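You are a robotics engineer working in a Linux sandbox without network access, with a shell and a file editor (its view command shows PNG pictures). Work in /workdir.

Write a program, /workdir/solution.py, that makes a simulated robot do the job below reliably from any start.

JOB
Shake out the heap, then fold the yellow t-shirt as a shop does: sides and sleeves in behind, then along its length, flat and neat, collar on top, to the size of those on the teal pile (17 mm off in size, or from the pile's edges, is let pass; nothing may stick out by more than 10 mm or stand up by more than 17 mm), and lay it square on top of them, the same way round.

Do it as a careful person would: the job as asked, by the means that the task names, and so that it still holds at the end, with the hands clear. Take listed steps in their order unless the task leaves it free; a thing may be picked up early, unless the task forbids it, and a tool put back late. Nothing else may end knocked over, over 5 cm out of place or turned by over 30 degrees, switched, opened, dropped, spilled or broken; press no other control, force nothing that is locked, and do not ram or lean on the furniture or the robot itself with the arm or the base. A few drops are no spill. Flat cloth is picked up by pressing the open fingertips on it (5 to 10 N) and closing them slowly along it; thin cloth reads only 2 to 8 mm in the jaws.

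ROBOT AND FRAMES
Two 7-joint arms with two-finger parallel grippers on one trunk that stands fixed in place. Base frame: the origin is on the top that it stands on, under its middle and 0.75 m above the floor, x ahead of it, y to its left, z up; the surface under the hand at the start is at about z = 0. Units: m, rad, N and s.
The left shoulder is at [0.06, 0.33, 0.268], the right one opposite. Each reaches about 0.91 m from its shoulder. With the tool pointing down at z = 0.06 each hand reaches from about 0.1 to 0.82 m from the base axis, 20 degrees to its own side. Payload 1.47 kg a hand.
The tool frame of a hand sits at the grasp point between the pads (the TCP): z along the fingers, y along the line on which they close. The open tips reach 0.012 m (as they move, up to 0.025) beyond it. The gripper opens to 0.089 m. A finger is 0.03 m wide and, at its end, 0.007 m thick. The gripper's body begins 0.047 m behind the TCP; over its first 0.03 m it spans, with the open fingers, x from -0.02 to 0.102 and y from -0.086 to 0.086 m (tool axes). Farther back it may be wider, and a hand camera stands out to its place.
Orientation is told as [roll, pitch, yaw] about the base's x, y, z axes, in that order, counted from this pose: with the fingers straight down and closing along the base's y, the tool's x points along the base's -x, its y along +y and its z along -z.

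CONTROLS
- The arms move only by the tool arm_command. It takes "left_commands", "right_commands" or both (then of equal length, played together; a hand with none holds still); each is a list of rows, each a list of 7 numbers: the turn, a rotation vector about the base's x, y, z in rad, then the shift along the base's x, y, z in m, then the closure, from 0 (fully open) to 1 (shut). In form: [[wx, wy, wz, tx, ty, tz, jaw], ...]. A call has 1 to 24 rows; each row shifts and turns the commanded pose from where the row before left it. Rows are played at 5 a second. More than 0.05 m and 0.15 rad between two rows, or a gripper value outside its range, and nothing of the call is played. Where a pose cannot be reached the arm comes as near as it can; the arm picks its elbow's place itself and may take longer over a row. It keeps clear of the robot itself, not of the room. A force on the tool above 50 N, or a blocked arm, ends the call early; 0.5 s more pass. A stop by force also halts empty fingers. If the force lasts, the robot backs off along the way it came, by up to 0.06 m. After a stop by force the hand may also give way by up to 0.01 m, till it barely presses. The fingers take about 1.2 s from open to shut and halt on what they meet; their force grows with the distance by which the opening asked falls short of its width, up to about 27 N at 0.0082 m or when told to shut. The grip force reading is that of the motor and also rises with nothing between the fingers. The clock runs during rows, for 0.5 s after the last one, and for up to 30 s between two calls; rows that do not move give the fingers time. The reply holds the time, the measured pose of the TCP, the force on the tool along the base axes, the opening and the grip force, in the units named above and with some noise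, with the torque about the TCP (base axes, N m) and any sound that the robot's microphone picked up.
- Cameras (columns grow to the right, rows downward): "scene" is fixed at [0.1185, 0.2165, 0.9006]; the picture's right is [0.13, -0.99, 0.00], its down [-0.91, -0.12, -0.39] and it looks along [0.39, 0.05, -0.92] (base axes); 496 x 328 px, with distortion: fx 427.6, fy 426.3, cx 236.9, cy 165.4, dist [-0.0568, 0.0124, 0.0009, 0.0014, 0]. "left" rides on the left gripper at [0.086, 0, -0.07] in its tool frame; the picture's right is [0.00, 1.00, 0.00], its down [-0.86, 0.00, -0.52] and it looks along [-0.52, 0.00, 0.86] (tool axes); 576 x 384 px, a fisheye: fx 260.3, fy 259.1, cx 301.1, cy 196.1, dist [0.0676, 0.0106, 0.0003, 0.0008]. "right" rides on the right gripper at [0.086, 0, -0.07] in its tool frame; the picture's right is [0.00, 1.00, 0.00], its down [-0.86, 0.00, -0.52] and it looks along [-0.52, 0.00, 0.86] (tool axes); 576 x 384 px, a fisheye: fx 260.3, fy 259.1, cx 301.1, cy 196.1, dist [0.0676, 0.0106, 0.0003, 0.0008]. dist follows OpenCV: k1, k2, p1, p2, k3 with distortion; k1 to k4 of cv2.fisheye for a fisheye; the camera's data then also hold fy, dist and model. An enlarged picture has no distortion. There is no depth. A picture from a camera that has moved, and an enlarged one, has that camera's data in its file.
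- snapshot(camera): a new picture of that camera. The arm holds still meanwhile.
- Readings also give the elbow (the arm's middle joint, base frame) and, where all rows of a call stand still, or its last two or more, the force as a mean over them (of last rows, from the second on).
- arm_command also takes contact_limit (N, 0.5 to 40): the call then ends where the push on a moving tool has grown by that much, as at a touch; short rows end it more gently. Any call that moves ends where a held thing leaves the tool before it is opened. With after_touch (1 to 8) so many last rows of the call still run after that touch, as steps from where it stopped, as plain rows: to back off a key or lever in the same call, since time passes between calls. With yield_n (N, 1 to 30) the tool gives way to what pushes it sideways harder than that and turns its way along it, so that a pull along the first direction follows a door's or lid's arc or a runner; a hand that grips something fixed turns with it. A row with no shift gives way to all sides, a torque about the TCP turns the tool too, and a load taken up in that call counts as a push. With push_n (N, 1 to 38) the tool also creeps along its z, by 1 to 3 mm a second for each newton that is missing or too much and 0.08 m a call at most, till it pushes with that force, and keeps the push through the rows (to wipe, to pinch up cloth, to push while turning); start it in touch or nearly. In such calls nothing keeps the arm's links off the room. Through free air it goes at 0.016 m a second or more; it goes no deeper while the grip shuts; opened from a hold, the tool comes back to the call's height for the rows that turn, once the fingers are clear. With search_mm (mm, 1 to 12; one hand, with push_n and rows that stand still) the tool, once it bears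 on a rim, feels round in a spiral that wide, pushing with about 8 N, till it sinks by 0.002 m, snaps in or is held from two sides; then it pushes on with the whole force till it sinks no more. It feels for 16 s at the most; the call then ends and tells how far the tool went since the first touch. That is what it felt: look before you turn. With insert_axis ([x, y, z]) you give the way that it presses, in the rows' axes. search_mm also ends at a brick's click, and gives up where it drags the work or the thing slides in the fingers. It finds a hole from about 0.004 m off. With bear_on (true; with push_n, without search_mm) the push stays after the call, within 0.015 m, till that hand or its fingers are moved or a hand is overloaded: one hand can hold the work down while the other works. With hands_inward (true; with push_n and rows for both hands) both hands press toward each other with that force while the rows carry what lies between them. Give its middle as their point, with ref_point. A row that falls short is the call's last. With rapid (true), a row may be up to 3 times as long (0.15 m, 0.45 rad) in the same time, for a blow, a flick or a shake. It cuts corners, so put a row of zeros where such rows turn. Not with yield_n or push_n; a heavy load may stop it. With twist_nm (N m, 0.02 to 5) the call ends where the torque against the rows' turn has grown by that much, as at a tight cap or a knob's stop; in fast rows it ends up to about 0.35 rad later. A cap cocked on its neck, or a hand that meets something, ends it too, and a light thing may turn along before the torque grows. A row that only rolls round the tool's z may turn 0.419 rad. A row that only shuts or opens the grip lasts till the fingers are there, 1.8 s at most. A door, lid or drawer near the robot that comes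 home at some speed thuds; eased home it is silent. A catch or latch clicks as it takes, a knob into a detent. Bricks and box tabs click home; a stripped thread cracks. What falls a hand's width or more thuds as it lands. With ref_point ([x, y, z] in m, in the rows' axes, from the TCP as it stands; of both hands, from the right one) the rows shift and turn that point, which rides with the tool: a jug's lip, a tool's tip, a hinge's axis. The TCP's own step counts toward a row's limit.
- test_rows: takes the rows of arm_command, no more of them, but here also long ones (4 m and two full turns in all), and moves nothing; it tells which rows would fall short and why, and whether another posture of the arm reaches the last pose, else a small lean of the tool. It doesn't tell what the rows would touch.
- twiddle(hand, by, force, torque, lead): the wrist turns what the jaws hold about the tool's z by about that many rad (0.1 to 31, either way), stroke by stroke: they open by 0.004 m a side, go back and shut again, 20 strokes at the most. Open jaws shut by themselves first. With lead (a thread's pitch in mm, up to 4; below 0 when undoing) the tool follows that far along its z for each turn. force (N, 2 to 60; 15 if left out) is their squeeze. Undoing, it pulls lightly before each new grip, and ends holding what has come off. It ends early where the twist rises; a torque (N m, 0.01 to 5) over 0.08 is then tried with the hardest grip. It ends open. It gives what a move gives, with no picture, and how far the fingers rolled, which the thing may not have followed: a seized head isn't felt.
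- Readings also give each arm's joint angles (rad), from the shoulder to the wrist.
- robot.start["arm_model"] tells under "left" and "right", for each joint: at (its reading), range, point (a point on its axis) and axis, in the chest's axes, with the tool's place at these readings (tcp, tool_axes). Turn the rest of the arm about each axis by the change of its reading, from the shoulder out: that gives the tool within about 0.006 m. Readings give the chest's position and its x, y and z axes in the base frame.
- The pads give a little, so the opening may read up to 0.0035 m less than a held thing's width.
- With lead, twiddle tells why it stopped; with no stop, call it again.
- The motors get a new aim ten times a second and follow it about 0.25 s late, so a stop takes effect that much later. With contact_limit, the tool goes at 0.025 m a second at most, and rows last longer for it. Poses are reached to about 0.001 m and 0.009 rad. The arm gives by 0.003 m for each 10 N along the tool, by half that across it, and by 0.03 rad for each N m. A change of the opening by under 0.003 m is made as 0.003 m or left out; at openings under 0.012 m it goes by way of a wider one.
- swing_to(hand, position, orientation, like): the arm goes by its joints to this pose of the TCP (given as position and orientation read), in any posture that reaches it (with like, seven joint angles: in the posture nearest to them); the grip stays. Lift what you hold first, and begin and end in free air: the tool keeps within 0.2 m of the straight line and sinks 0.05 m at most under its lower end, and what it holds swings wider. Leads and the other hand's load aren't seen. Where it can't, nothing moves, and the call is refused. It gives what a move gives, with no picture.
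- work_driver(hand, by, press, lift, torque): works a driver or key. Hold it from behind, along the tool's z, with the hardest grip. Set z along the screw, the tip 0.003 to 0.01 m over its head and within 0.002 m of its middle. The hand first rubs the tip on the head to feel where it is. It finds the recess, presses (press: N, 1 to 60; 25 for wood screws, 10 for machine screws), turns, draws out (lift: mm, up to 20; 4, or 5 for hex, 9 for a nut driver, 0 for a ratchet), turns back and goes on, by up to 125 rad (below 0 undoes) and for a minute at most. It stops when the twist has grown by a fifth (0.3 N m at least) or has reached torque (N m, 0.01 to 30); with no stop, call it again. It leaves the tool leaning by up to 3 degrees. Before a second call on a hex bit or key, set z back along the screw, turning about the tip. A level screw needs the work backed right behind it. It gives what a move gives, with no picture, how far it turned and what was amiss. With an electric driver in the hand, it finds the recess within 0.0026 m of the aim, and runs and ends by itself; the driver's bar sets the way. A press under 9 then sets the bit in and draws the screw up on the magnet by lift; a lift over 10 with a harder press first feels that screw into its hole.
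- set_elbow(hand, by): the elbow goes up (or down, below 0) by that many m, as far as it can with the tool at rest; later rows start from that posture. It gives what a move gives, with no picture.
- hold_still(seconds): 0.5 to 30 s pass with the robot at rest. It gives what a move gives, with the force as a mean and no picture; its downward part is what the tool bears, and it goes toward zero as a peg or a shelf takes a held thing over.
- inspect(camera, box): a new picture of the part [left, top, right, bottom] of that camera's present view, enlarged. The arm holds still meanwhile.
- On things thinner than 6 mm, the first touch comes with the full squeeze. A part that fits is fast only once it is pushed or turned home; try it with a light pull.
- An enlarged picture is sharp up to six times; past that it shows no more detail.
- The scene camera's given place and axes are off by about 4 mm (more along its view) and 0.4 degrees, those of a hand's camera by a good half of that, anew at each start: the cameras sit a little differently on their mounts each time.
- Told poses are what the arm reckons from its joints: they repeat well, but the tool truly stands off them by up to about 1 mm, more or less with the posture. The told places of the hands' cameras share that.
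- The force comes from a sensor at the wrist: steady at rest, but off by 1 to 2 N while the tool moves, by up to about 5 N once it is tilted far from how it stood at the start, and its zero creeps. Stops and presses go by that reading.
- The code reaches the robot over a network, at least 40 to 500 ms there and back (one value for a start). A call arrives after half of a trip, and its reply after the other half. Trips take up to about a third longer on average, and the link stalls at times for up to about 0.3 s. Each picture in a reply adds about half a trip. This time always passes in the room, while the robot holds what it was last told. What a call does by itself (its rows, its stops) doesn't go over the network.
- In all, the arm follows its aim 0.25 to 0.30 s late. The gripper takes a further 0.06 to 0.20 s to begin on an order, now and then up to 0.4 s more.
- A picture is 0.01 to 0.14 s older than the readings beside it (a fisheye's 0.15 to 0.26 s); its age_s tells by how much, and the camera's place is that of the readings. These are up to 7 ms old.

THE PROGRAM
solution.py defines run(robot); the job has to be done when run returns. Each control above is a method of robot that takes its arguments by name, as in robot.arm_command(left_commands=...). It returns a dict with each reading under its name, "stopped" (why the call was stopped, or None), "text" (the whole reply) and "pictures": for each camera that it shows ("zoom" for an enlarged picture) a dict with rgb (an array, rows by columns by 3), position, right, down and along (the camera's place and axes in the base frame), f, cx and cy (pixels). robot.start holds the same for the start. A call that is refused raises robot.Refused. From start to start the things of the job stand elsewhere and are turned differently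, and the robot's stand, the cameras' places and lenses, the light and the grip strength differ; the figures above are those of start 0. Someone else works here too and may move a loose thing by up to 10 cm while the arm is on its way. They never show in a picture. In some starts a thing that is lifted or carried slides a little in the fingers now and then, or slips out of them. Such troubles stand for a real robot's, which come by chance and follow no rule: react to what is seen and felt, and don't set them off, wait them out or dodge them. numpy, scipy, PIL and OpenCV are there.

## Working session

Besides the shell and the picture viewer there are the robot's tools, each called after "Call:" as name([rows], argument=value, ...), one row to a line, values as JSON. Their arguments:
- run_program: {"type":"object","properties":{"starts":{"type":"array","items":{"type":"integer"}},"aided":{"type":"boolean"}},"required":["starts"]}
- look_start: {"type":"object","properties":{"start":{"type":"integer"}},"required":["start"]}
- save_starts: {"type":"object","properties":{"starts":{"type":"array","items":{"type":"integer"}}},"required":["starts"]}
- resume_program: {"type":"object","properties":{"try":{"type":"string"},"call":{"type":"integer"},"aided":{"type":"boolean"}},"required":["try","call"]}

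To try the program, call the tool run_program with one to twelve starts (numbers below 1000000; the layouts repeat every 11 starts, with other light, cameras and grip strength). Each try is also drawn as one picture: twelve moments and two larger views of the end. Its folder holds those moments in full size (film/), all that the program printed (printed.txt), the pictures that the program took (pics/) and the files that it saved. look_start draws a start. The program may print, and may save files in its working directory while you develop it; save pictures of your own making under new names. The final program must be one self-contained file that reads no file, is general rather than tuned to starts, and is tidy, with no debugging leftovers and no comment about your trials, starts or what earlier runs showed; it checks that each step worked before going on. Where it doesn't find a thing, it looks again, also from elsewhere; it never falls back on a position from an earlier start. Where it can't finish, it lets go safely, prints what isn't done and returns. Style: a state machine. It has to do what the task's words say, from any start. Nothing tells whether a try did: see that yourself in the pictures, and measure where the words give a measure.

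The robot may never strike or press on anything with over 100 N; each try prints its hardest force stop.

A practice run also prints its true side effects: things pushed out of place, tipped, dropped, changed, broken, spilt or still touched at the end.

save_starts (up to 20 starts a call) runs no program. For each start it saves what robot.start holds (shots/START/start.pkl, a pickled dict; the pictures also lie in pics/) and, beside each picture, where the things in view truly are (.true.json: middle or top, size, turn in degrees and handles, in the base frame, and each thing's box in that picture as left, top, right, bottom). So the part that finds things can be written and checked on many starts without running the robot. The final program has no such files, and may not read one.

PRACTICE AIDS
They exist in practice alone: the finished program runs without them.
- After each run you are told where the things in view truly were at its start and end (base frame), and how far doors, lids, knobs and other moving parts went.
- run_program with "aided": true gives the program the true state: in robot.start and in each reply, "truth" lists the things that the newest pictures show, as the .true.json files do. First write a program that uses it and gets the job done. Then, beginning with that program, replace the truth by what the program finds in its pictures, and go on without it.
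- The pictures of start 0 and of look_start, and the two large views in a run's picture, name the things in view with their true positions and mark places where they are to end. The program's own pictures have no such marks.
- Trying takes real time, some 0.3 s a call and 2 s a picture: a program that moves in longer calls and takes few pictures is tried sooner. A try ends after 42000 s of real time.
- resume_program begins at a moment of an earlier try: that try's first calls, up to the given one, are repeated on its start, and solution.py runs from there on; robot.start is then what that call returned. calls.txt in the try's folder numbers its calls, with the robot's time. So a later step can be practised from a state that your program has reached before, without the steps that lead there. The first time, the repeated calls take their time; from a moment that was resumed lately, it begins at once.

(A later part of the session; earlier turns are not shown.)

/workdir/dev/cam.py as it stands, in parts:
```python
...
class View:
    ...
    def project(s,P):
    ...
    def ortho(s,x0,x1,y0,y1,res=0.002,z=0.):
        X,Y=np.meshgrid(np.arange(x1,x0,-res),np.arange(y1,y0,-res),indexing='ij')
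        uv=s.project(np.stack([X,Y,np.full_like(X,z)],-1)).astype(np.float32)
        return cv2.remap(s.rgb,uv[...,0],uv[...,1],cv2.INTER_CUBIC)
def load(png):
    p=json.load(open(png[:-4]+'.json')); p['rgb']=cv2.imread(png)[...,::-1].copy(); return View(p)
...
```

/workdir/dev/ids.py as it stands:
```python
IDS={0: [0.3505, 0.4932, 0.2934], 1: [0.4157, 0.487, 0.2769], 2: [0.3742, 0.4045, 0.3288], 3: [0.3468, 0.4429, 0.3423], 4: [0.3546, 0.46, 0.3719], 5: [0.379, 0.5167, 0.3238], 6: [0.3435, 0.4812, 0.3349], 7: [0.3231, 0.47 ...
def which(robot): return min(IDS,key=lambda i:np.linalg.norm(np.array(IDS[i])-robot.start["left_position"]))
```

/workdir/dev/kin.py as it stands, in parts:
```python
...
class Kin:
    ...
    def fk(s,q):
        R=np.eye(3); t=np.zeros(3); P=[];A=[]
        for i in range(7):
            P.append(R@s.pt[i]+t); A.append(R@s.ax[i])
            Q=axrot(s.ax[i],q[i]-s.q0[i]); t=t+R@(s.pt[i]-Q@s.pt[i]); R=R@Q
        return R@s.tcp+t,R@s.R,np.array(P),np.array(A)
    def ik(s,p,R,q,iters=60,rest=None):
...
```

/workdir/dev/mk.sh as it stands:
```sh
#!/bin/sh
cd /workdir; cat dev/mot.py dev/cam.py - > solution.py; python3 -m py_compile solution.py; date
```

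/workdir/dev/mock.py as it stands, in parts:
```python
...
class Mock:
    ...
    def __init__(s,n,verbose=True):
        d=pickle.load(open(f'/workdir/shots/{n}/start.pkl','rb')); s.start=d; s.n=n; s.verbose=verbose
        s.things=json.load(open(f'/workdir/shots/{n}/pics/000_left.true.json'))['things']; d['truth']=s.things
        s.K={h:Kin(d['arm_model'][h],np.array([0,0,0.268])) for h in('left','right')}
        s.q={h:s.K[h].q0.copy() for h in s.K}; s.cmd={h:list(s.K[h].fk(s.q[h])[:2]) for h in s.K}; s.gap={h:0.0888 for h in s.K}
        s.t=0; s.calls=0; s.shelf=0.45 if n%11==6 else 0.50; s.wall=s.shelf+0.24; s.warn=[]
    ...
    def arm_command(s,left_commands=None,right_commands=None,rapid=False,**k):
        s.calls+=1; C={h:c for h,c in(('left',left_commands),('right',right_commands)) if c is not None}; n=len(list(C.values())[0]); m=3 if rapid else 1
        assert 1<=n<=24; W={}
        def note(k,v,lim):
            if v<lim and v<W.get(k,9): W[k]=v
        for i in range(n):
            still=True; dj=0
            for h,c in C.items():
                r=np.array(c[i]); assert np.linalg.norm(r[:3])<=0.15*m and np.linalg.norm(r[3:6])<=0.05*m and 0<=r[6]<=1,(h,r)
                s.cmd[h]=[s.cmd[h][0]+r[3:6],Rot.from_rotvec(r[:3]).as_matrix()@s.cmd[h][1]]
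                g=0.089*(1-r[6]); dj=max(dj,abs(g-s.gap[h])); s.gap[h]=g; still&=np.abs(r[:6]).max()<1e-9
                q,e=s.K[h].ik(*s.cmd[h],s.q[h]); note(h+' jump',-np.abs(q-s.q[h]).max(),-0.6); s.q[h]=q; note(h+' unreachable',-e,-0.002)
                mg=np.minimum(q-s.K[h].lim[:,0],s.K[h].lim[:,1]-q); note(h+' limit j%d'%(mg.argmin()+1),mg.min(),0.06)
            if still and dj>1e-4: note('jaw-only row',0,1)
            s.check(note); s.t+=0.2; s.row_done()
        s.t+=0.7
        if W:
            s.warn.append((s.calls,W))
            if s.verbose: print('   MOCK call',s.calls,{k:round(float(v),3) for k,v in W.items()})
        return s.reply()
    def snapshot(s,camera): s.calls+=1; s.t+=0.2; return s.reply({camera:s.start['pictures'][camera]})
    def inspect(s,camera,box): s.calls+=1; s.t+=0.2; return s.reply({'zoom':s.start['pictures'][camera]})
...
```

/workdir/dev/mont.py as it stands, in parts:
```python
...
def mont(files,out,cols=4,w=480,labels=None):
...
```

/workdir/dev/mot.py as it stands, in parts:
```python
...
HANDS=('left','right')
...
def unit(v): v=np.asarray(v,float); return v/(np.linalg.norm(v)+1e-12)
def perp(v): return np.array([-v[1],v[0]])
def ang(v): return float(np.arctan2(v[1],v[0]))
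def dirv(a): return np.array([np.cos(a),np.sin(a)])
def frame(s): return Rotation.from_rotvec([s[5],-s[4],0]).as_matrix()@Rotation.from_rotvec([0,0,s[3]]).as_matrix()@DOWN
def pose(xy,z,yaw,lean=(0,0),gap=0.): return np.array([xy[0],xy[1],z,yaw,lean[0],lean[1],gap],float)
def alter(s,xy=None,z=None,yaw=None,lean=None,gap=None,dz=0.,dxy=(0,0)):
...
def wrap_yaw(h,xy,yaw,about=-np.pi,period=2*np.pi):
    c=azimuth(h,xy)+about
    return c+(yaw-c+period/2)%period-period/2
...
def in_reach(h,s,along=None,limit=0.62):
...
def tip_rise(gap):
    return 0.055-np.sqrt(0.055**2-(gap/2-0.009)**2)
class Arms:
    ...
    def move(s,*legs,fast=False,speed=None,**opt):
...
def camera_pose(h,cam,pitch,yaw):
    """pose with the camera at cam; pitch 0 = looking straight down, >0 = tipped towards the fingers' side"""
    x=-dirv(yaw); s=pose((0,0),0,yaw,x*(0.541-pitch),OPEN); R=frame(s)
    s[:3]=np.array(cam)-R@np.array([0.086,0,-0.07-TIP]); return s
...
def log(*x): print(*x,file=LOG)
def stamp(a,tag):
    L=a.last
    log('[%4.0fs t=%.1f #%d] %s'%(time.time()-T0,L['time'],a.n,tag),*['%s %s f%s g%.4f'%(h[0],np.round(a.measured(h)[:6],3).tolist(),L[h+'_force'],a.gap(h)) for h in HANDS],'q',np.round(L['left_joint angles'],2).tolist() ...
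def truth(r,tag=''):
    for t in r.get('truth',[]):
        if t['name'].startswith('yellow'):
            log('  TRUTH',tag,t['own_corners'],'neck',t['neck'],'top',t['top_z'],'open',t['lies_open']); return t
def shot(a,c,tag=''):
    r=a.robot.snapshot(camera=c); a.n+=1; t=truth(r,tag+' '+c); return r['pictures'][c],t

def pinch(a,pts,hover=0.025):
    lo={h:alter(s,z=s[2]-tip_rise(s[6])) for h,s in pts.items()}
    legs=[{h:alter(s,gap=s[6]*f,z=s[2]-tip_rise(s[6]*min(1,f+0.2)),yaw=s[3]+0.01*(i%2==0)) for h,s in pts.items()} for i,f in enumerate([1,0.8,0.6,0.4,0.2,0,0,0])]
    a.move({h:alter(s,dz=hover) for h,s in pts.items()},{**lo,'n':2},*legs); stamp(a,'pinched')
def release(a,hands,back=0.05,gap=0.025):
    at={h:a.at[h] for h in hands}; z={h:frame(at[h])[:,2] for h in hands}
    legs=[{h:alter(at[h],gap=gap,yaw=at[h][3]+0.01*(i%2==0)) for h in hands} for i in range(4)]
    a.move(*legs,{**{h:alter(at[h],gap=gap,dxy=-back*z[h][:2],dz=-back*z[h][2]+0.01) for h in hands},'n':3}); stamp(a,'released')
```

View /workdir/view/a.png

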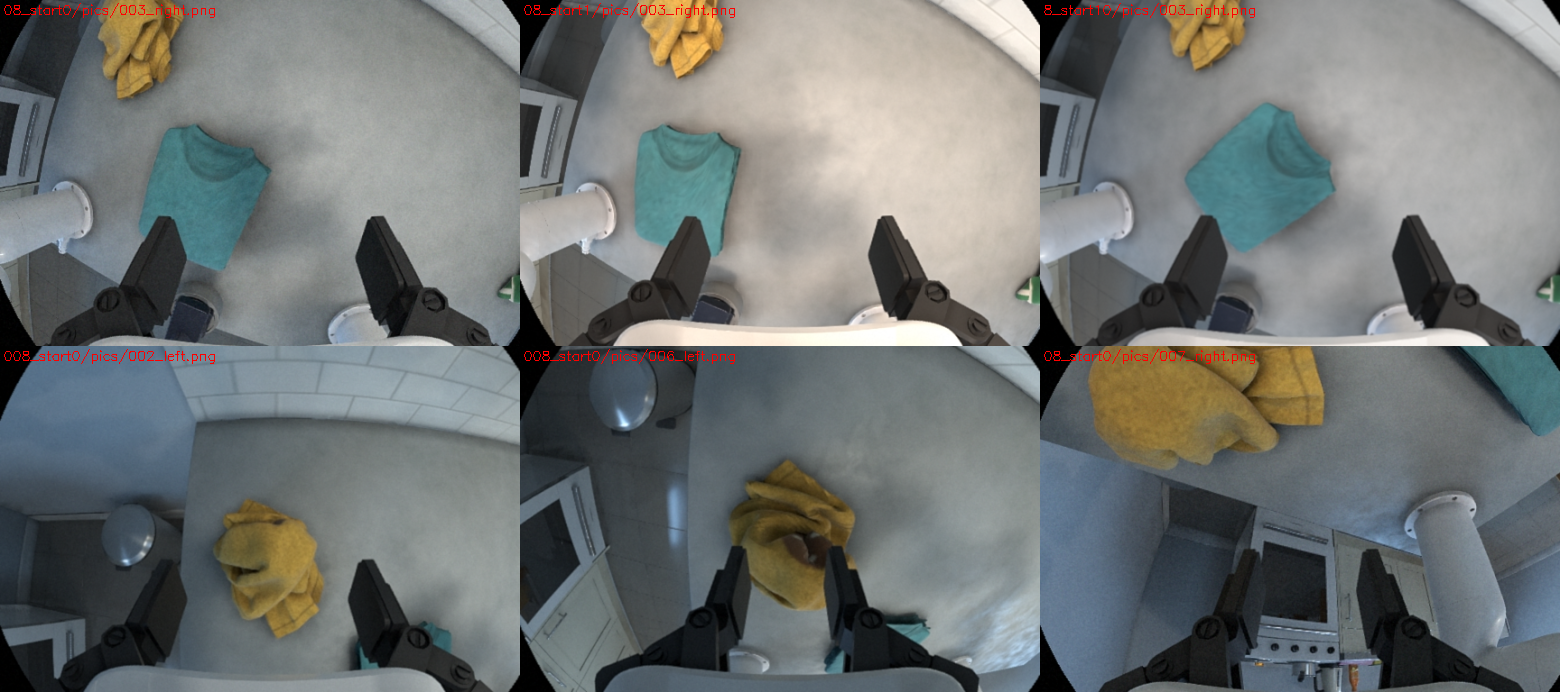

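```bash
cd /workdir; cat > dev/e3.py <<'E'
def zoom(a,c,box):
    r=a.robot.inspect(camera=c,box=box); a.n+=1; return r['pictures']['zoom']
def look(a,tag):
    L=a.at['left']
    up={h:alter(a.at[h],z=max(a.at[h][2],0.10)) for h in HANDS}
    a.move(up,{'left':pose((0.42,0.20),0.18,L[3],gap=0.04),'right':camera_pose('right',(0.40,-0.47,0.45),0.40,-1.5*np.pi)},fast=True,speed=0.07); stamp(a,'look '+tag)
    p,t=shot(a,'right',tag); return View(p),t
def pile_of(r):
    for t in r.get('truth',[]):
        if t['name'].startswith('folded') and t['centre'][2]>0.02: return np.array(t['centre'][:2]),np.radians(t['yaw']+90)
def first(a,robot):
    t=truth(robot.start,'start')
    c2,c3=np.array(t['own_corners'][2][:2]),np.array(t['own_corners'][3][:2]); u=unit(c3-c2); v=perp(u); c=np.array(t['centre'][:2])
    a.move({h:alter(a.at[h],z=0.24,dxy=(-0.02,0)) for h in HANDS},{'left':camera_pose('left',(c[0]-0.03,c[1],0.40),-0.25,-np.pi),'right':camera_pose('right',(0.27,-0.08,0.40),0.3,-1.5*np.pi+0.3)},fast=True)
    shot(a,'left'); r=robot.snapshot(camera='right'); pile=pile_of(r) or pile_of(robot.start); log('pile',pile)
    far=c3+0.016*u+0.002*v
    L=pose(far,0.0005,wrap_yaw('left',far,ang(-u)),gap=0.042)
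    near=c2-0.002*u+0.003*v; d=dirv(ang(u)+0.25); al=perp(d)
    R=pose(near,0.001,wrap_yaw('right',near,ang(d)-np.pi/2,-4.2,np.pi),0.4*al*np.sign(al[1]),gap=0.05); R=in_reach('right',R,al)
    a.move({'left':alter(L,z=0.12),'right':alter(R,z=0.12)},fast=True,speed=0.08); stamp(a,'above')
    pinch(a,{'left':L,'right':R})
    turn=np.pi/2-ang(u); yl=L[3]+turn; yr=min(R[3]+turn,-0.6)
    def both(x,y,z,lean,w=0.243):
        return {'left':in_reach('left',pose((x,y+w),z,yl,(lean,0))),'right':in_reach('right',pose((x,y-w),z,yr,(lean,0)))}
    a.move({'left':alter(L,z=0.1,gap=0,dxy=0.02*u),'right':alter(R,z=0.1,gap=0,dxy=-0.02*u)},
           {'left':pose((0.42,0.3),0.22,(L[3]+yl)/2),'right':pose((0.30,0.0),0.22,(R[3]+yr)/2,(0,0.3))},
           both(0.33,0,0.36,0.2,0.21),both(0.33,-0.04,0.42,0.2)); stamp(a,'high')
    a.move(both(0.30,-0.27,0.34,0.1),both(0.35,-0.27,0.29,0.15),both(0.50,-0.27,0.12,0.2),both(0.61,-0.27,0.025,0.25),both(0.62,-0.27,0.012,0.3)); stamp(a,'laid')
    release(a,HANDS); return pile
def second(a,t,V):
    h0,h1=[np.array(c[:2]) for c in t['own_corners'][:2]]; m=unit(h0-h1); up=-perp(m)
    G={h:pose(c+0.008*up-V['inset']*o,0.0005,ang(up)-1.5*np.pi,gap=0.042) for h,(c,o) in {'left':(h0,m),'right':(h1,-m)}.items()}
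    a.move({h:alter(G[h],z=0.08) for h in HANDS},fast=True,speed=0.08)
    pinch(a,G); w=np.linalg.norm((G['left']-G['right'])[:2])/2+V['taut']
    th=0.2; d=dirv(th); n=perp(d); H=np.array([0.245,-0.29])
    def both(s,z,lean): return {h:in_reach(h,pose(H+s*d+sg*w*n,z,G[h][3]+th-ang(up),lean*d)) for h,sg in(('left',1),('right',-1))}
    a.move({h:alter(G[h],z=0.05,gap=0) for h in HANDS},both(0.22,0.25,0.6),both(0.33,0.42,1.15),both(0.39,0.445,1.35),{**both(0.40,0.445,1.35),'n':2}); stamp(a,'hem high'); shot(a,'right','hang')
    a.move(both(0.385,0.41,1.3),both(0.33,0.35,1.1),both(0.20,0.215,0.7),both(0.06,0.07,0.25),both(0.015,0.02,0.1),both(0.0,0.007,0.05)); stamp(a,'laid2')
    release(a,HANDS)
def third(a,t,V):
    h0,h1=[np.array(c[:2]) for c in t['own_corners'][:2]]; N=np.array(t['neck'][:2]); H=(h0+h1)/2; up=unit(N-H); m=perp(up)
    Ph=H+0.095*unit(h0-h1)+0.006*up; Ps=N+0.095*m-V['sh']*up; e=unit(Ps-Ph); w=np.linalg.norm(Ps-Ph)/2+0.002
    G={'left':in_reach('left',pose(Ps,V['z'],ang(e)-2*np.pi,gap=V['gap']),e),'right':pose(Ph,V['z'],ang(e)-np.pi,gap=V['gap'])}
    a.move({h:alter(G[h],z=0.10) for h in HANDS},fast=True,speed=0.08); shot(a,'left'); shot(a,'right')
    pinch(a,G)
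    th=0.85; d=dirv(th); b=-perp(d); M=np.array([0.395,-0.20]); ap=V['gap']/2-0.004
    def both(s,z,lean,fw=0.):
        o={}
        for h,sg in(('left',1),('right',-1)):
            p=pose(M+s*b+sg*w*d,z,G[h][3]+th-ang(e),lean*b+(fw if sg>0 else 0)*d); p=in_reach(h,p,d); p[:3]+=ap*frame(p)[:,2]; o[h]=p
        return o
    a.move({h:alter(G[h],z=0.04,gap=0) for h in HANDS},both(0.02,0.2,0.2,0.2),both(0.0,0.37,0.3,0.55),{**both(0.0,0.38,0.3,0.55),'n':2}); stamp(a,'line high'); shot(a,'left','hang'); shot(a,'right')
    k=V['k']
    a.move(both(k-0.355,0.355,0.3,0.55),both(k-0.27,0.27,0.3,0.35),both(k-0.185,0.185,0.3,0.1),both(0.15,0.165,0.35),both(0.08,0.10,0.5),both(0.02,0.045,0.6),both(0.,0.012+ap*0.82,0.6)); stamp(a,'side folded')
    release(a,HANDS); return M+0.095*b,d
def strip(view,c,d):
    res=0.002; x1,y1=0.74,0.1; im=view.ortho(0.1,x1,-0.62,y1,res,0.008).astype(float)
    y=((im[...,0]+im[...,1])/2-im[...,2])/(im.sum(-1)/3+1)>0.4
    n,lab,st,_=cv2.connectedComponentsWithStats(cv2.morphologyEx(y.astype(np.uint8),cv2.MORPH_OPEN,np.ones((3,3))))
    if n<2: return c+0.215*d,d,0.19
    r,q=np.nonzero(lab==1+st[1:,4].argmax()); P=np.c_[x1-r*res,y1-q*res]
    for _ in range(2):
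        A=(P-c)@d; B=(P-c)@perp(d); s=np.arange(-0.16,0.15,0.02); E=np.array([[B[np.abs(A-v)<0.01].min(),B[np.abs(A-v)<0.01].max()] if (np.abs(A-v)<0.01).any() else [-0.095,0.095] for v in s])
        f=np.polyfit(s,E.mean(1),1); c=c+f[1]*perp(d); d=unit(d+f[0]*perp(d))
    A=(P-c)@d; log('strip',c,d,'width',np.round(E[:,1]-E[:,0],3).tolist(),'len',A.min(),A.max())
    return c+np.percentile(A,99.8)*d,d,float(np.median(E[6:10,1]-E[6:10,0]))
def fourth(a,top,d,wd,pile,V):
    m=perp(d); F=top-0.226*d; w=wd/2-0.016; ap=V['gap4']/2-0.004
    G={'left':pose(F+w*m,0.003+V['z'],ang(d)-1.5*np.pi,gap=V['gap4']),'right':pose(F-w*m,0.003+V['z'],ang(d)-0.5*np.pi,gap=V['gap4'])}
    if V['out']: G['left'][3]+=np.pi; G['right'][3]-=np.pi
    G['left'][4:6]=-0.15*m; G['right'][4:6]=0.15*m
    a.move({h:alter(G[h],z=0.10) for h in HANDS},fast=True,speed=0.07); pinch(a,G)
    c,th=pile; u=dirv(th); B=c-0.1145*u
    def both(xy,z,t,lean=0.,inw=0.15):
        o={}
        for h,sg in(('left',1),('right',-1)):
            p=pose(xy+sg*w*perp(dirv(t)),z,G[h][3]+t-ang(d),lean*dirv(t)-sg*inw*perp(dirv(t))); p[:3]+=ap*frame(p)[:,2]; o[h]=p
        return o
    t0=ang(d); pk=V['peel']
    a.move(both(F,0.04,t0),both(F+0.08*pk*d,0.13,t0,0.15),both(F+0.15*pk*d,0.235,t0,0.4),both(np.array([0.42,-0.06]),0.30,(t0+th)/2,0.2),both(B+0.24*u,0.29,th),{**both(B+0.235*u,0.29,th),'n':2}); stamp(a,'packet high'); shot(a,'left','hang'); shot(a,'right')
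    a.move(both(B+0.225*u,0.27,th),both(B+0.12*u,0.17,th),both(B+0.04*u,0.095,th),both(B+0.012*u,0.056+ap,th)); stamp(a,'on pile')
    release(a,HANDS)
    a.move({h:alter(a.at[h],z=0.2) for h in HANDS},{'left':pose((0.40,0.33),0.2,a.at['left'][3],gap=0.04),'right':camera_pose('right',(c[0]+0.02,c[1]-0.06,0.40),0.40,a.at['right'][3])},fast=True,speed=0.07)
    shot(a,'right','end'); shot(a,'scene','end')
def run(robot):
    a=Arms(robot); i=[0,1,2,3,4,5,7,8,9,10,11,12].index(which(robot))
    V=dict(inset=[0.018,0.008][i%2],taut=[0.0,0.003][i//2%2],gap=[0.036,0.05,0.064][i%3],z=[0.0005,-0.001][i//6],sh=0.012,k=[0.38,0.40][i//3%2],gap4=[0.064,0.044][i%2],peel=[1,0][i//2%2],out=1)
    log('variant',i,V); mock=hasattr(robot,'shelf')
    pile=first(a,robot); v,t=look(a,'S1')
    if mock: t={'own_corners':[[0.355,-0.135,0],[0.37,-0.445,0]]}
    second(a,t,V); v,t=look(a,'S2')
    if mock: t={'own_corners':[[0.215,-0.14,0],[0.275,-0.44,0]],'neck':[0.655,-0.207,0]}
    c,d=third(a,t,V); v,t=look(a,'S3')
    fourth(a,*((c+0.215*d,d,0.19) if mock else strip(v,c,d)),pile,V)
E
python3 - <<'E'
s=open('/workdir/dev/mot.py').read()
s=s.replace("    lo={h:alter(s,z=s[2]-tip_rise(s[6])) for h,s in pts.items()}\n","    pts={h:alter(s,dz=0.008*np.linalg.norm(s[4:6])) for h,s in pts.items()}\n    lo={h:alter(s,z=s[2]-tip_rise(s[6])) for h,s in pts.items()}\n")
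open('/workdir/dev/mot.py','w').write(s)
s=open('/workdir/dev/mock.py').read()
s=s.replace("s.things=json.load(open(f'/workdir/shots/{n}/pics/000_left.true.json'))['things']","s.things=sum([json.load(open(f'/workdir/shots/{n}/pics/000_{c}.true.json'))['things'] for c in('left','right','scene')],[])")
s=s.replace("q,e=s.K[h].ik(*s.cmd[h],s.q[h]);","q,e=s.K[h].ik(*s.cmd[h],s.q[h]);")
open('/workdir/dev/mock.py','w').write(s)
E
cat dev/ids.py dev/e3.py | dev/mk.sh; python3 dev/mock.py 0 1 3 10 | cut -c1-260; grep -E "^\[" log.txt | tail -22 | cut -c1-36 | tr '\n' ' '
```

```text
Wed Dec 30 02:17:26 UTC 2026
start 0 t=82 calls 39
   MOCK call 22 {'right limit j4': 0.039}
    MOCK call 23 {'right limit j4': 0.057}
    MOCK call 26 {'left jump': -0.788, 'left unreachable': -0.016, 'right unreachable': -0.435, 'right limit j4': 0.03, 'right jump': -5.723, 'right wrist ownbase': -0.012, 'right axis ownbase': -0.067, 'right limit j1': 0.03, 'right palm ownbase': -0.049, 'ri
 OFF 25 right [-0.152 -0.103  0.248 -0.551 -0.241 -1.1    0.   ]
    MOCK call 27 {'right unreachable': -0.442, 'right limit j1': 0.03, 'right axis ownbase': -0.07, 'right palm ownbase': -0.074, 'right cam ownbase': -0.021, 'right f1 ownbase': -0.016, 'right f2 ownbase': -0.046, 'right limit j5': 0.03}
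 OFF 26 right [-0.021 -0.011 -0.009  0.031 -0.26   0.053  0.   ]
    MOCK call 28 {'right unreachable': -0.656, 'right limit j5': 0.03, 'right axis ownbase': -0.07, 'right palm ownbase': -0.074, 'right cam ownbase': -0.021, 'right f1 ownbase': -0.041, 'right f2 ownbase': -0.046, 'left jump': -0.609, 'right fore mast': -0.04
 OFF 27 right [ 0.181  0.105 -0.181  1.215  0.79  -0.66   0.   ]
    MOCK call 30 {'right unreachable': -0.325, 'right limit j7': 0.03, 'arms axis/upper': -0.052, 'arms axis/fore': -0.051, 'left fore mast': -0.028, 'arms palm/upper': -0.004, 'arms palm/fore': 0.001, 'arms fore/upper': 0.005, 'arms fore/fore': 0.01, 'arms wr
 OFF 29 right [ 0.051 -0.08  -0.04   0.136  0.022 -0.382  0.   ]
    MOCK call 31 {'right unreachable': -0.312, 'right limit j7': 0.03, 'left fore mast': -0.054, 'arms fore/upper': -0.074, 'arms fore/fore': -0.069, 'arms wrist/upper': -0.083, 'arms wrist/fore': -0.078, 'arms axis/upper': -0.054, 'arms axis/fore': -0.067}
 OFF 30 right [-0.037  0.029 -0.007 -0.153 -0.041  0.135  0.   ]
    MOCK call 32 {'right unreachable': -0.988, 'right limit j7': 0.03, 'left fore mast': -0.052, 'arms fore/upper': -0.066, 'arms fore/fore': -0.061, 'arms wrist/upper': -0.074, 'arms wrist/fore': -0.069, 'arms axis/upper': -0.047, 'arms axis/fore': -0.065, 'r
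 OFF 31 right [-0.299  0.096 -0.429 -0.975 -0.281 -0.58   0.   ]
    MOCK call 35 {'right unreachable': -1.084, 'right limit j3': 0.03, 'right fore table': -0.03, 'right fore mast': 0.006, 'right wrist table': -0.025, 'right axis table': -0.12, 'right palm table': -0.122, 'right cam table': -0.085, 'arms base/fore': -0.001,
 OFF 34 left [-0.008 -0.012  0.005 -0.038  0.011  0.002  0.   ]
 OFF 34 right [ 0.453 -0.123 -0.055  1.326 -0.07   1.174  0.   ]
    MOCK call 36 {'left unreachable': -0.018, 'left limit j4': 0.03, 'right unreachable': -0.729, 'right limit j1': 0.03, 'right fore table': -0.013, 'right wrist table': -0.008, 'right axis table': -0.023, 'right palm table': -0.061, 'right cam table': -0.025
 OFF 35 left [ 0.008  0.012 -0.005  0.038 -0.011 -0.002  0.   ]
 OFF 35 right [-0.006  0.046 -0.03   0.009 -0.017 -0.031  0.   ]
    MOCK call 37 {'right unreachable': -1.245, 'right limit j1': 0.03, 'right fore table': -0.013, 'right wrist table': -0.008, 'right axis table': -0.019, 'right palm table': -0.058, 'right cam table': -0.021}
 OFF 36 right [ 0.425 -0.145 -0.242 -0.081 -0.065  1.549  0.   ]
start 1 t=81 calls 39
   MOCK call 9 {'right jump': -0.606}
    MOCK call 22 {'right limit j4': 0.048}
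    MOCK call 26 {'left jump': -0.8, 'left unreachable': -0.016, 'right unreachable': -0.324, 'right limit j4': 0.03, 'right jump': -3.619, 'right limit j1': 0.03, 'right wrist ownbase': -0.024, 'right axis ownbase': -0.089, 'right palm ownbase': -0.026, 'righ
 OFF 25 right [-0.047  0.048  0.093  0.798  0.713  0.44   0.   ]
    MOCK call 27 {'right jump': -3.245, 'right unreachable': -0.201, 'right limit j1': 0.03, 'right wrist ownbase': -0.024, 'right axis ownbase': -0.026, 'right palm ownbase': 0.004}
 OFF 26 right [ 0.028 -0.001 -0.103 -0.639 -0.672 -0.287  0.   ]
    MOCK call 28 {'right unreachable': -0.285, 'right limit j1': 0.03, 'right wrist ownbase': 0.014, 'right axis ownbase': -0.007, 'right fore shelf': -0.005, 'right wrist shelf': -0.0}
 OFF 27 right [-0.049  0.17   0.014  0.476 -0.113  0.238  0.   ]
    MOCK call 30 {'right unreachable': -0.423, 'right limit j1': 0.03, 'right fore shelf': -0.03, 'right wrist shelf': -0.025, 'arms axis/axis': 0.012, 'arms palm/axis': 0.009, 'arms wrist/fore': 0.011, 'arms axis/fore': 0.011, 'arms axis/palm': 0.015}
 OFF 29 right [-0.038  0.133  0.011  0.15  -0.005  0.064  0.   ]
    MOCK call 31 {'right unreachable': -0.589, 'right limit j1': 0.03, 'arms palm/axis': 0.004, 'left fore mast': -0.0, 'arms axis/axis': 0.011, 'arms axis/palm': 0.014}
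 OFF 30 right [-0.044  0.139  0.012  0.248 -0.028  0.075  0.   ]
    MOCK call 32 {'right unreachable': -0.738, 'right limit j1': 0.03, 'left fore mast': 0.002, 'arms palm/axis': 0.008, 'right fore wall': 0.003, 'right wrist wall': 0.008, 'right jump': -0.645, 'right fore shelf': -0.011, 'right wrist shelf': -0.006, 'right 
 OFF 31 right [ 0.092 -0.296 -0.014 -0.65  -0.159 -0.029  0.   ]
    MOCK call 35 {'right unreachable': -0.172, 'right limit j1': 0.03, 'right fore shelf': 0.008, 'right wrist shelf': 0.012, 'right limit j3': 0.03, 'right limit j5': 0.03, 'left limit j4': 0.03, 'left cam ownbase': -0.042, 'left unreachable': -0.127, 'left j
 OFF 34 left [-0.053  0.013  0.093 -0.206  0.044 -0.059  0.   ]
 OFF 34 right [ 0.056 -0.185 -0.012 -0.363  0.161 -0.118  0.   ]
    MOCK call 36 {'left unreachable': -0.128, 'left limit j4': 0.03, 'left axis ownbase': 0.004, 'left cam ownbase': -0.044}
 OFF 35 left [ 0.042 -0.02  -0.049  0.169  0.002 -0.024  0.   ]
    MOCK call 37 {'left unreachable': -0.019, 'left limit j4': 0.03, 'left axis ownbase': 0.01, 'left cam ownbase': -0.045, 'right unreachable': -0.131, 'right limit j1': 0.03, 'right jump': -1.032, 'right limit j3': 0.03}
 OFF 36 left [ 0.011  0.007 -0.043  0.037 -0.046  0.084  0.   ]
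 OFF 36 right [-0.061  0.095 -0.014  0.037 -0.121  0.47   0.   ]
start 3 t=79 calls 39
   MOCK call 9 {'right jump': -0.603, 'left jump': -0.659}
    MOCK call 22 {'right limit j4': 0.048}
    MOCK call 26 {'left wrist shelf': 0.01, 'left axis shelf': 0.01, 'left jump': -1.011, 'left unreachable': -0.032, 'right unreachable': -0.317, 'right limit j4': 0.03, 'right jump': -3.618, 'right limit j1': 0.03, 'right wrist ownbase': -0.023, 'right axis 
 OFF 25 right [-0.042  0.054  0.1    0.784  0.712  0.439  0.   ]
    MOCK call 27 {'right unreachable': -0.307, 'right limit j1': 0.03, 'right wrist ownbase': -0.02, 'right axis ownbase': -0.082, 'right palm ownbase': -0.022, 'right cam ownbase': 0.01}
 OFF 26 right [ 0.059  0.034  0.009 -0.305 -0.026 -0.005  0.   ]
    MOCK call 28 {'right unreachable': -0.292, 'right limit j1': 0.03, 'right wrist ownbase': -0.02, 'right axis ownbase': -0.05, 'right jump': -1.312, 'right limit j2': 0.03}
 OFF 27 right [ 0.006 -0.064 -0.094 -0.207  0.484  0.596  0.   ]
    MOCK call 30 {'right limit j2': 0.03, 'arms axis/fore': -0.079, 'arms palm/upper': -0.009, 'arms palm/fore': -0.032, 'arms f2/fore': 0.006, 'left limit j7': 0.03, 'arms wrist/fore': -0.006, 'arms cam/upper': -0.01, 'arms cam/fore': -0.036, 'left jump': -0.
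    MOCK call 31 {'left limit j7': 0.05, 'right limit j2': 0.03, 'arms fore/fore': -0.036, 'arms wrist/fore': -0.044, 'arms axis/fore': -0.085, 'arms cam/upper': 0.009, 'arms cam/fore': -0.009}
    MOCK call 32 {'right limit j2': 0.052, 'arms fore/fore': -0.031, 'arms wrist/fore': -0.04, 'arms axis/fore': -0.086, 'left limit j7': 0.03, 'arms cam/fore': -0.038, 'arms cam/upper': -0.009, 'left fore mast': -0.025, 'arms palm/fore': -0.015, 'left unreach
    MOCK call 35 {'right fore mast': -0.047, 'right limit j2': 0.03, 'left limit j1': 0.03, 'left unreachable': -0.325}
 OFF 34 left [ 0.105  0.114 -0.018  0.944 -0.065  0.026  0.   ]
    MOCK call 36 {'left unreachable': -0.325, 'left limit j1': 0.03, 'right limit j2': 0.03}
 OFF 35 left [-0.081 -0.108  0.016 -0.77  -0.032 -0.036  0.   ]
    MOCK call 37 {'left unreachable': -0.008, 'left limit j1': 0.03, 'left palm mast': -0.013, 'right fore mast': 0.003}
 OFF 36 left [-0.024 -0.006  0.002 -0.18   0.097  0.009  0.   ]
start 10 t=79 calls 39
   MOCK call 9 {'right jump': -0.607, 'left jump': -0.644}
    MOCK call 22 {'right limit j4': 0.05}
    MOCK call 26 {'left wrist shelf': 0.01, 'left axis shelf': 0.01, 'left jump': -1.006, 'left unreachable': -0.032, 'right unreachable': -0.317, 'right limit j4': 0.03, 'right jump': -3.629, 'right limit j1': 0.03, 'right wrist ownbase': -0.023, 'right axis 
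 OFF 25 right [-0.042  0.055  0.101  0.783  0.712  0.439  0.   ]
    MOCK call 27 {'right unreachable': -0.307, 'right limit j1': 0.03, 'right wrist ownbase': -0.02, 'right axis ownbase': -0.081, 'right palm ownbase': -0.022, 'right cam ownbase': 0.011}
 OFF 26 right [ 0.059  0.034  0.008 -0.305 -0.026 -0.004  0.   ]
    MOCK call 28 {'right unreachable': -0.292, 'right limit j1': 0.03, 'right wrist ownbase': -0.02, 'right axis ownbase': -0.05, 'right jump': -1.311, 'right limit j2': 0.03}
 OFF 27 right [ 0.006 -0.065 -0.094 -0.206  0.483  0.597  0.   ]
    MOCK call 30 {'right limit j2': 0.03, 'arms axis/fore': -0.079, 'arms palm/upper': -0.009, 'arms palm/fore': -0.033, 'arms f2/fore': 0.006, 'left limit j7': 0.03, 'arms wrist/fore': -0.006, 'arms cam/upper': -0.01, 'arms cam/fore': -0.036, 'left jump': -0.
    MOCK call 31 {'left limit j7': 0.051, 'right limit j2': 0.03, 'arms fore/fore': -0.037, 'arms wrist/fore': -0.045, 'arms axis/fore': -0.085, 'arms cam/upper': 0.01, 'arms cam/fore': -0.009}
    MOCK call 32 {'right limit j2': 0.054, 'arms fore/fore': -0.031, 'arms wrist/fore': -0.04, 'arms axis/fore': -0.079, 'left limit j7': 0.048, 'right fore mast': -0.01}
    MOCK call 35 {'right fore mast': -0.04, 'right limit j2': 0.03, 'left limit j1': 0.03, 'right wrist mast': -0.027}
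    MOCK call 36 {'left limit j1': 0.03, 'right limit j2': 0.03, 'right fore mast': -0.032, 'right wrist mast': -0.027}
    MOCK call 37 {'right fore mast': 0.005}
[   1s t=73.7 #34] on pile l [0.188, [   1s t=75.8 #35] released l [0.106 [   0s t=5.8 #3] above l [0.603, 0.3 [   0s t=9.1 #4] pinched l [0.603, 0 [   0s t=13.6 #5] high l [0.33, 0.20 [   0s t=18.1 #6] laid l [0.62, -0.0 [   0s t=20.2 #7] released l [0.605, [   0s t=22.5 #8] look S1 l [0.42, 0 [   0s t=28.5 #11] pinched l [0.363, [   0s t=32.6 #12] hem high l [0.608 [   1s t=36.7 #14] laid2 l [0.216, - [   1s t=38.8 #15] released l [0.213 [   1s t=40.9 #16] look S2 l [0.42,  [   1s t=46.5 #21] pinched l [0.624, [   1s t=50.0 #22] line high l [0.53 [   1s t=54.3 #25] side folded l [0. [   1s t=56.4 #26] released l [0.513 [   1s t=59.5 #27] look S3 l [0.42,  [   1s t=66.5 #30] pinched l [0.4, - [   1s t=72.0 #31] packet high l [0. [   1s t=74.9 #34] on pile l [0.209, [   1s t=77.0 #35] released l [0.213 
```

```bash
cd /workdir; python3 - <<'E'
import sys; sys.path.insert(0,'dev')
from cam import *; from mont import mont
import glob
ims=[];labs=[]
fs=sorted(glob.glob('runs/00[3-8]_start[01]/pics/*_left.png')+glob.glob('runs/00[3-8]_start[01]/pics/*_right.png'))
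for f in fs:
    v=load(f); P=np.array([[0,0,z] for z in (0,0.1,0.2,0.3,0.4)]); uv=v.project(P)
    if (uv[:3,0]>30).all() and (uv[:3,0]<546).all() and (uv[:3,1]>10).all() and (uv[:3,1]<330).all():
        im=v.rgb[...,::-1].copy()
        for u in uv: cv2.circle(im,tuple(int(x) for x in u),2,(0,0,255),-1)
        c=uv[1].astype(int); im=np.pad(im,((100,100),(100,100),(0,0)))[c[1]+10:c[1]+190,c[0]+10:c[0]+190]
        ims.append(im); labs.append(f[5:15]+f[-14:-4])
print(len(ims)); mont(ims[:12],'view/a.png',6,250,labs)
E
```

```text
8
```

View /workdir/view/a.png

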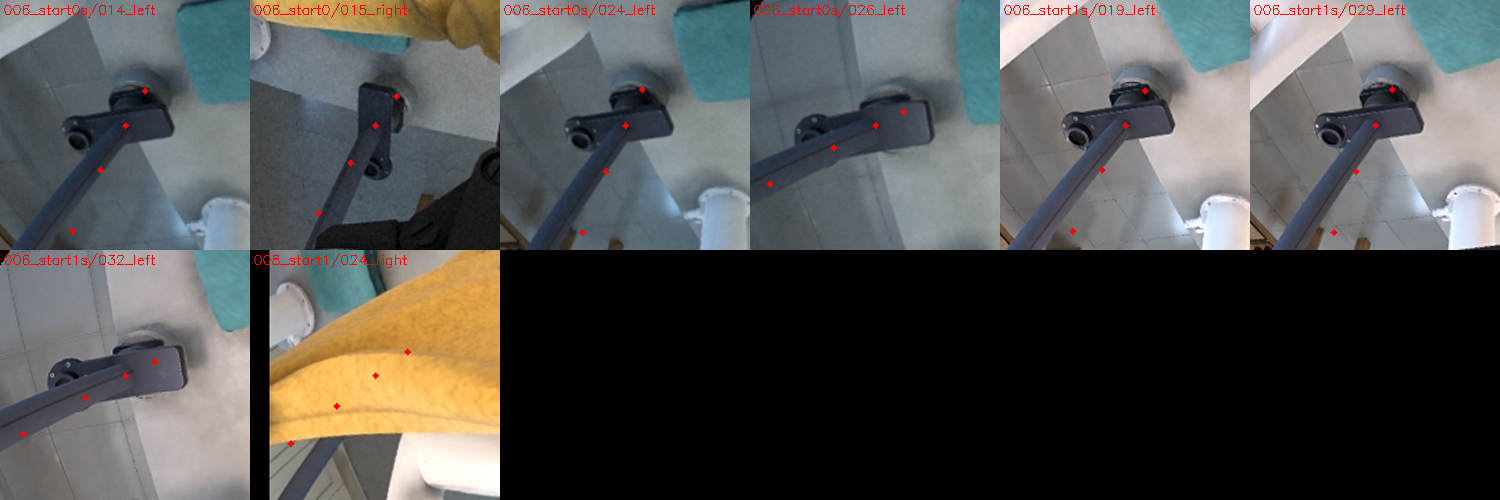

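```bash
cd /workdir
python3 - <<'E'
import sys,pickle; sys.path.insert(0,'dev')
from kin import *
d=pickle.load(open('shots/0/start.pkl','rb')); K=Kin(d['arm_model']['right'],np.array([0,0,0.268]))
for j4 in (0,0.4,0.6,0.9,1.2,2.4,2.6,2.7,2.8,2.9,3.0,3.1):
    q=np.array([0,0,0,j4,0,1.2,0.]); p,R,P,A=K.fk(q); print(j4,round(np.linalg.norm((P[5]-P[1])[[0,2]]),3),end=' | ')
E
grep -h -o "q \[.*" runs/008_start*/log.txt | python3 -c "
import sys,re,numpy as np
Q=np.array([[float(x) for x in re.findall(r'-?\d+\.\d+',l)] for l in sys.stdin]); print(); print(Q.min(0)); print(Q.max(0))"
```

```text
0 0.636 | 0.4 0.649 | 0.6 0.646 | 0.9 0.629 | 1.2 0.598 | 2.4 0.353 | 2.6 0.298 | 2.7 0.269 | 2.8 0.24 | 2.9 0.211 | 3.0 0.181 | 3.1 0.151 | 
[-1.98 -1.27 -0.35  0.94 -1.02  0.54 -1.32 -2.65 -1.28 -3.    0.81 -2.17
 -1.33 -3.08]
[0.84 1.2  2.39 2.43 0.99 1.67 2.84 3.04 1.72 2.74 3.06 3.08 2.32 2.24]
```

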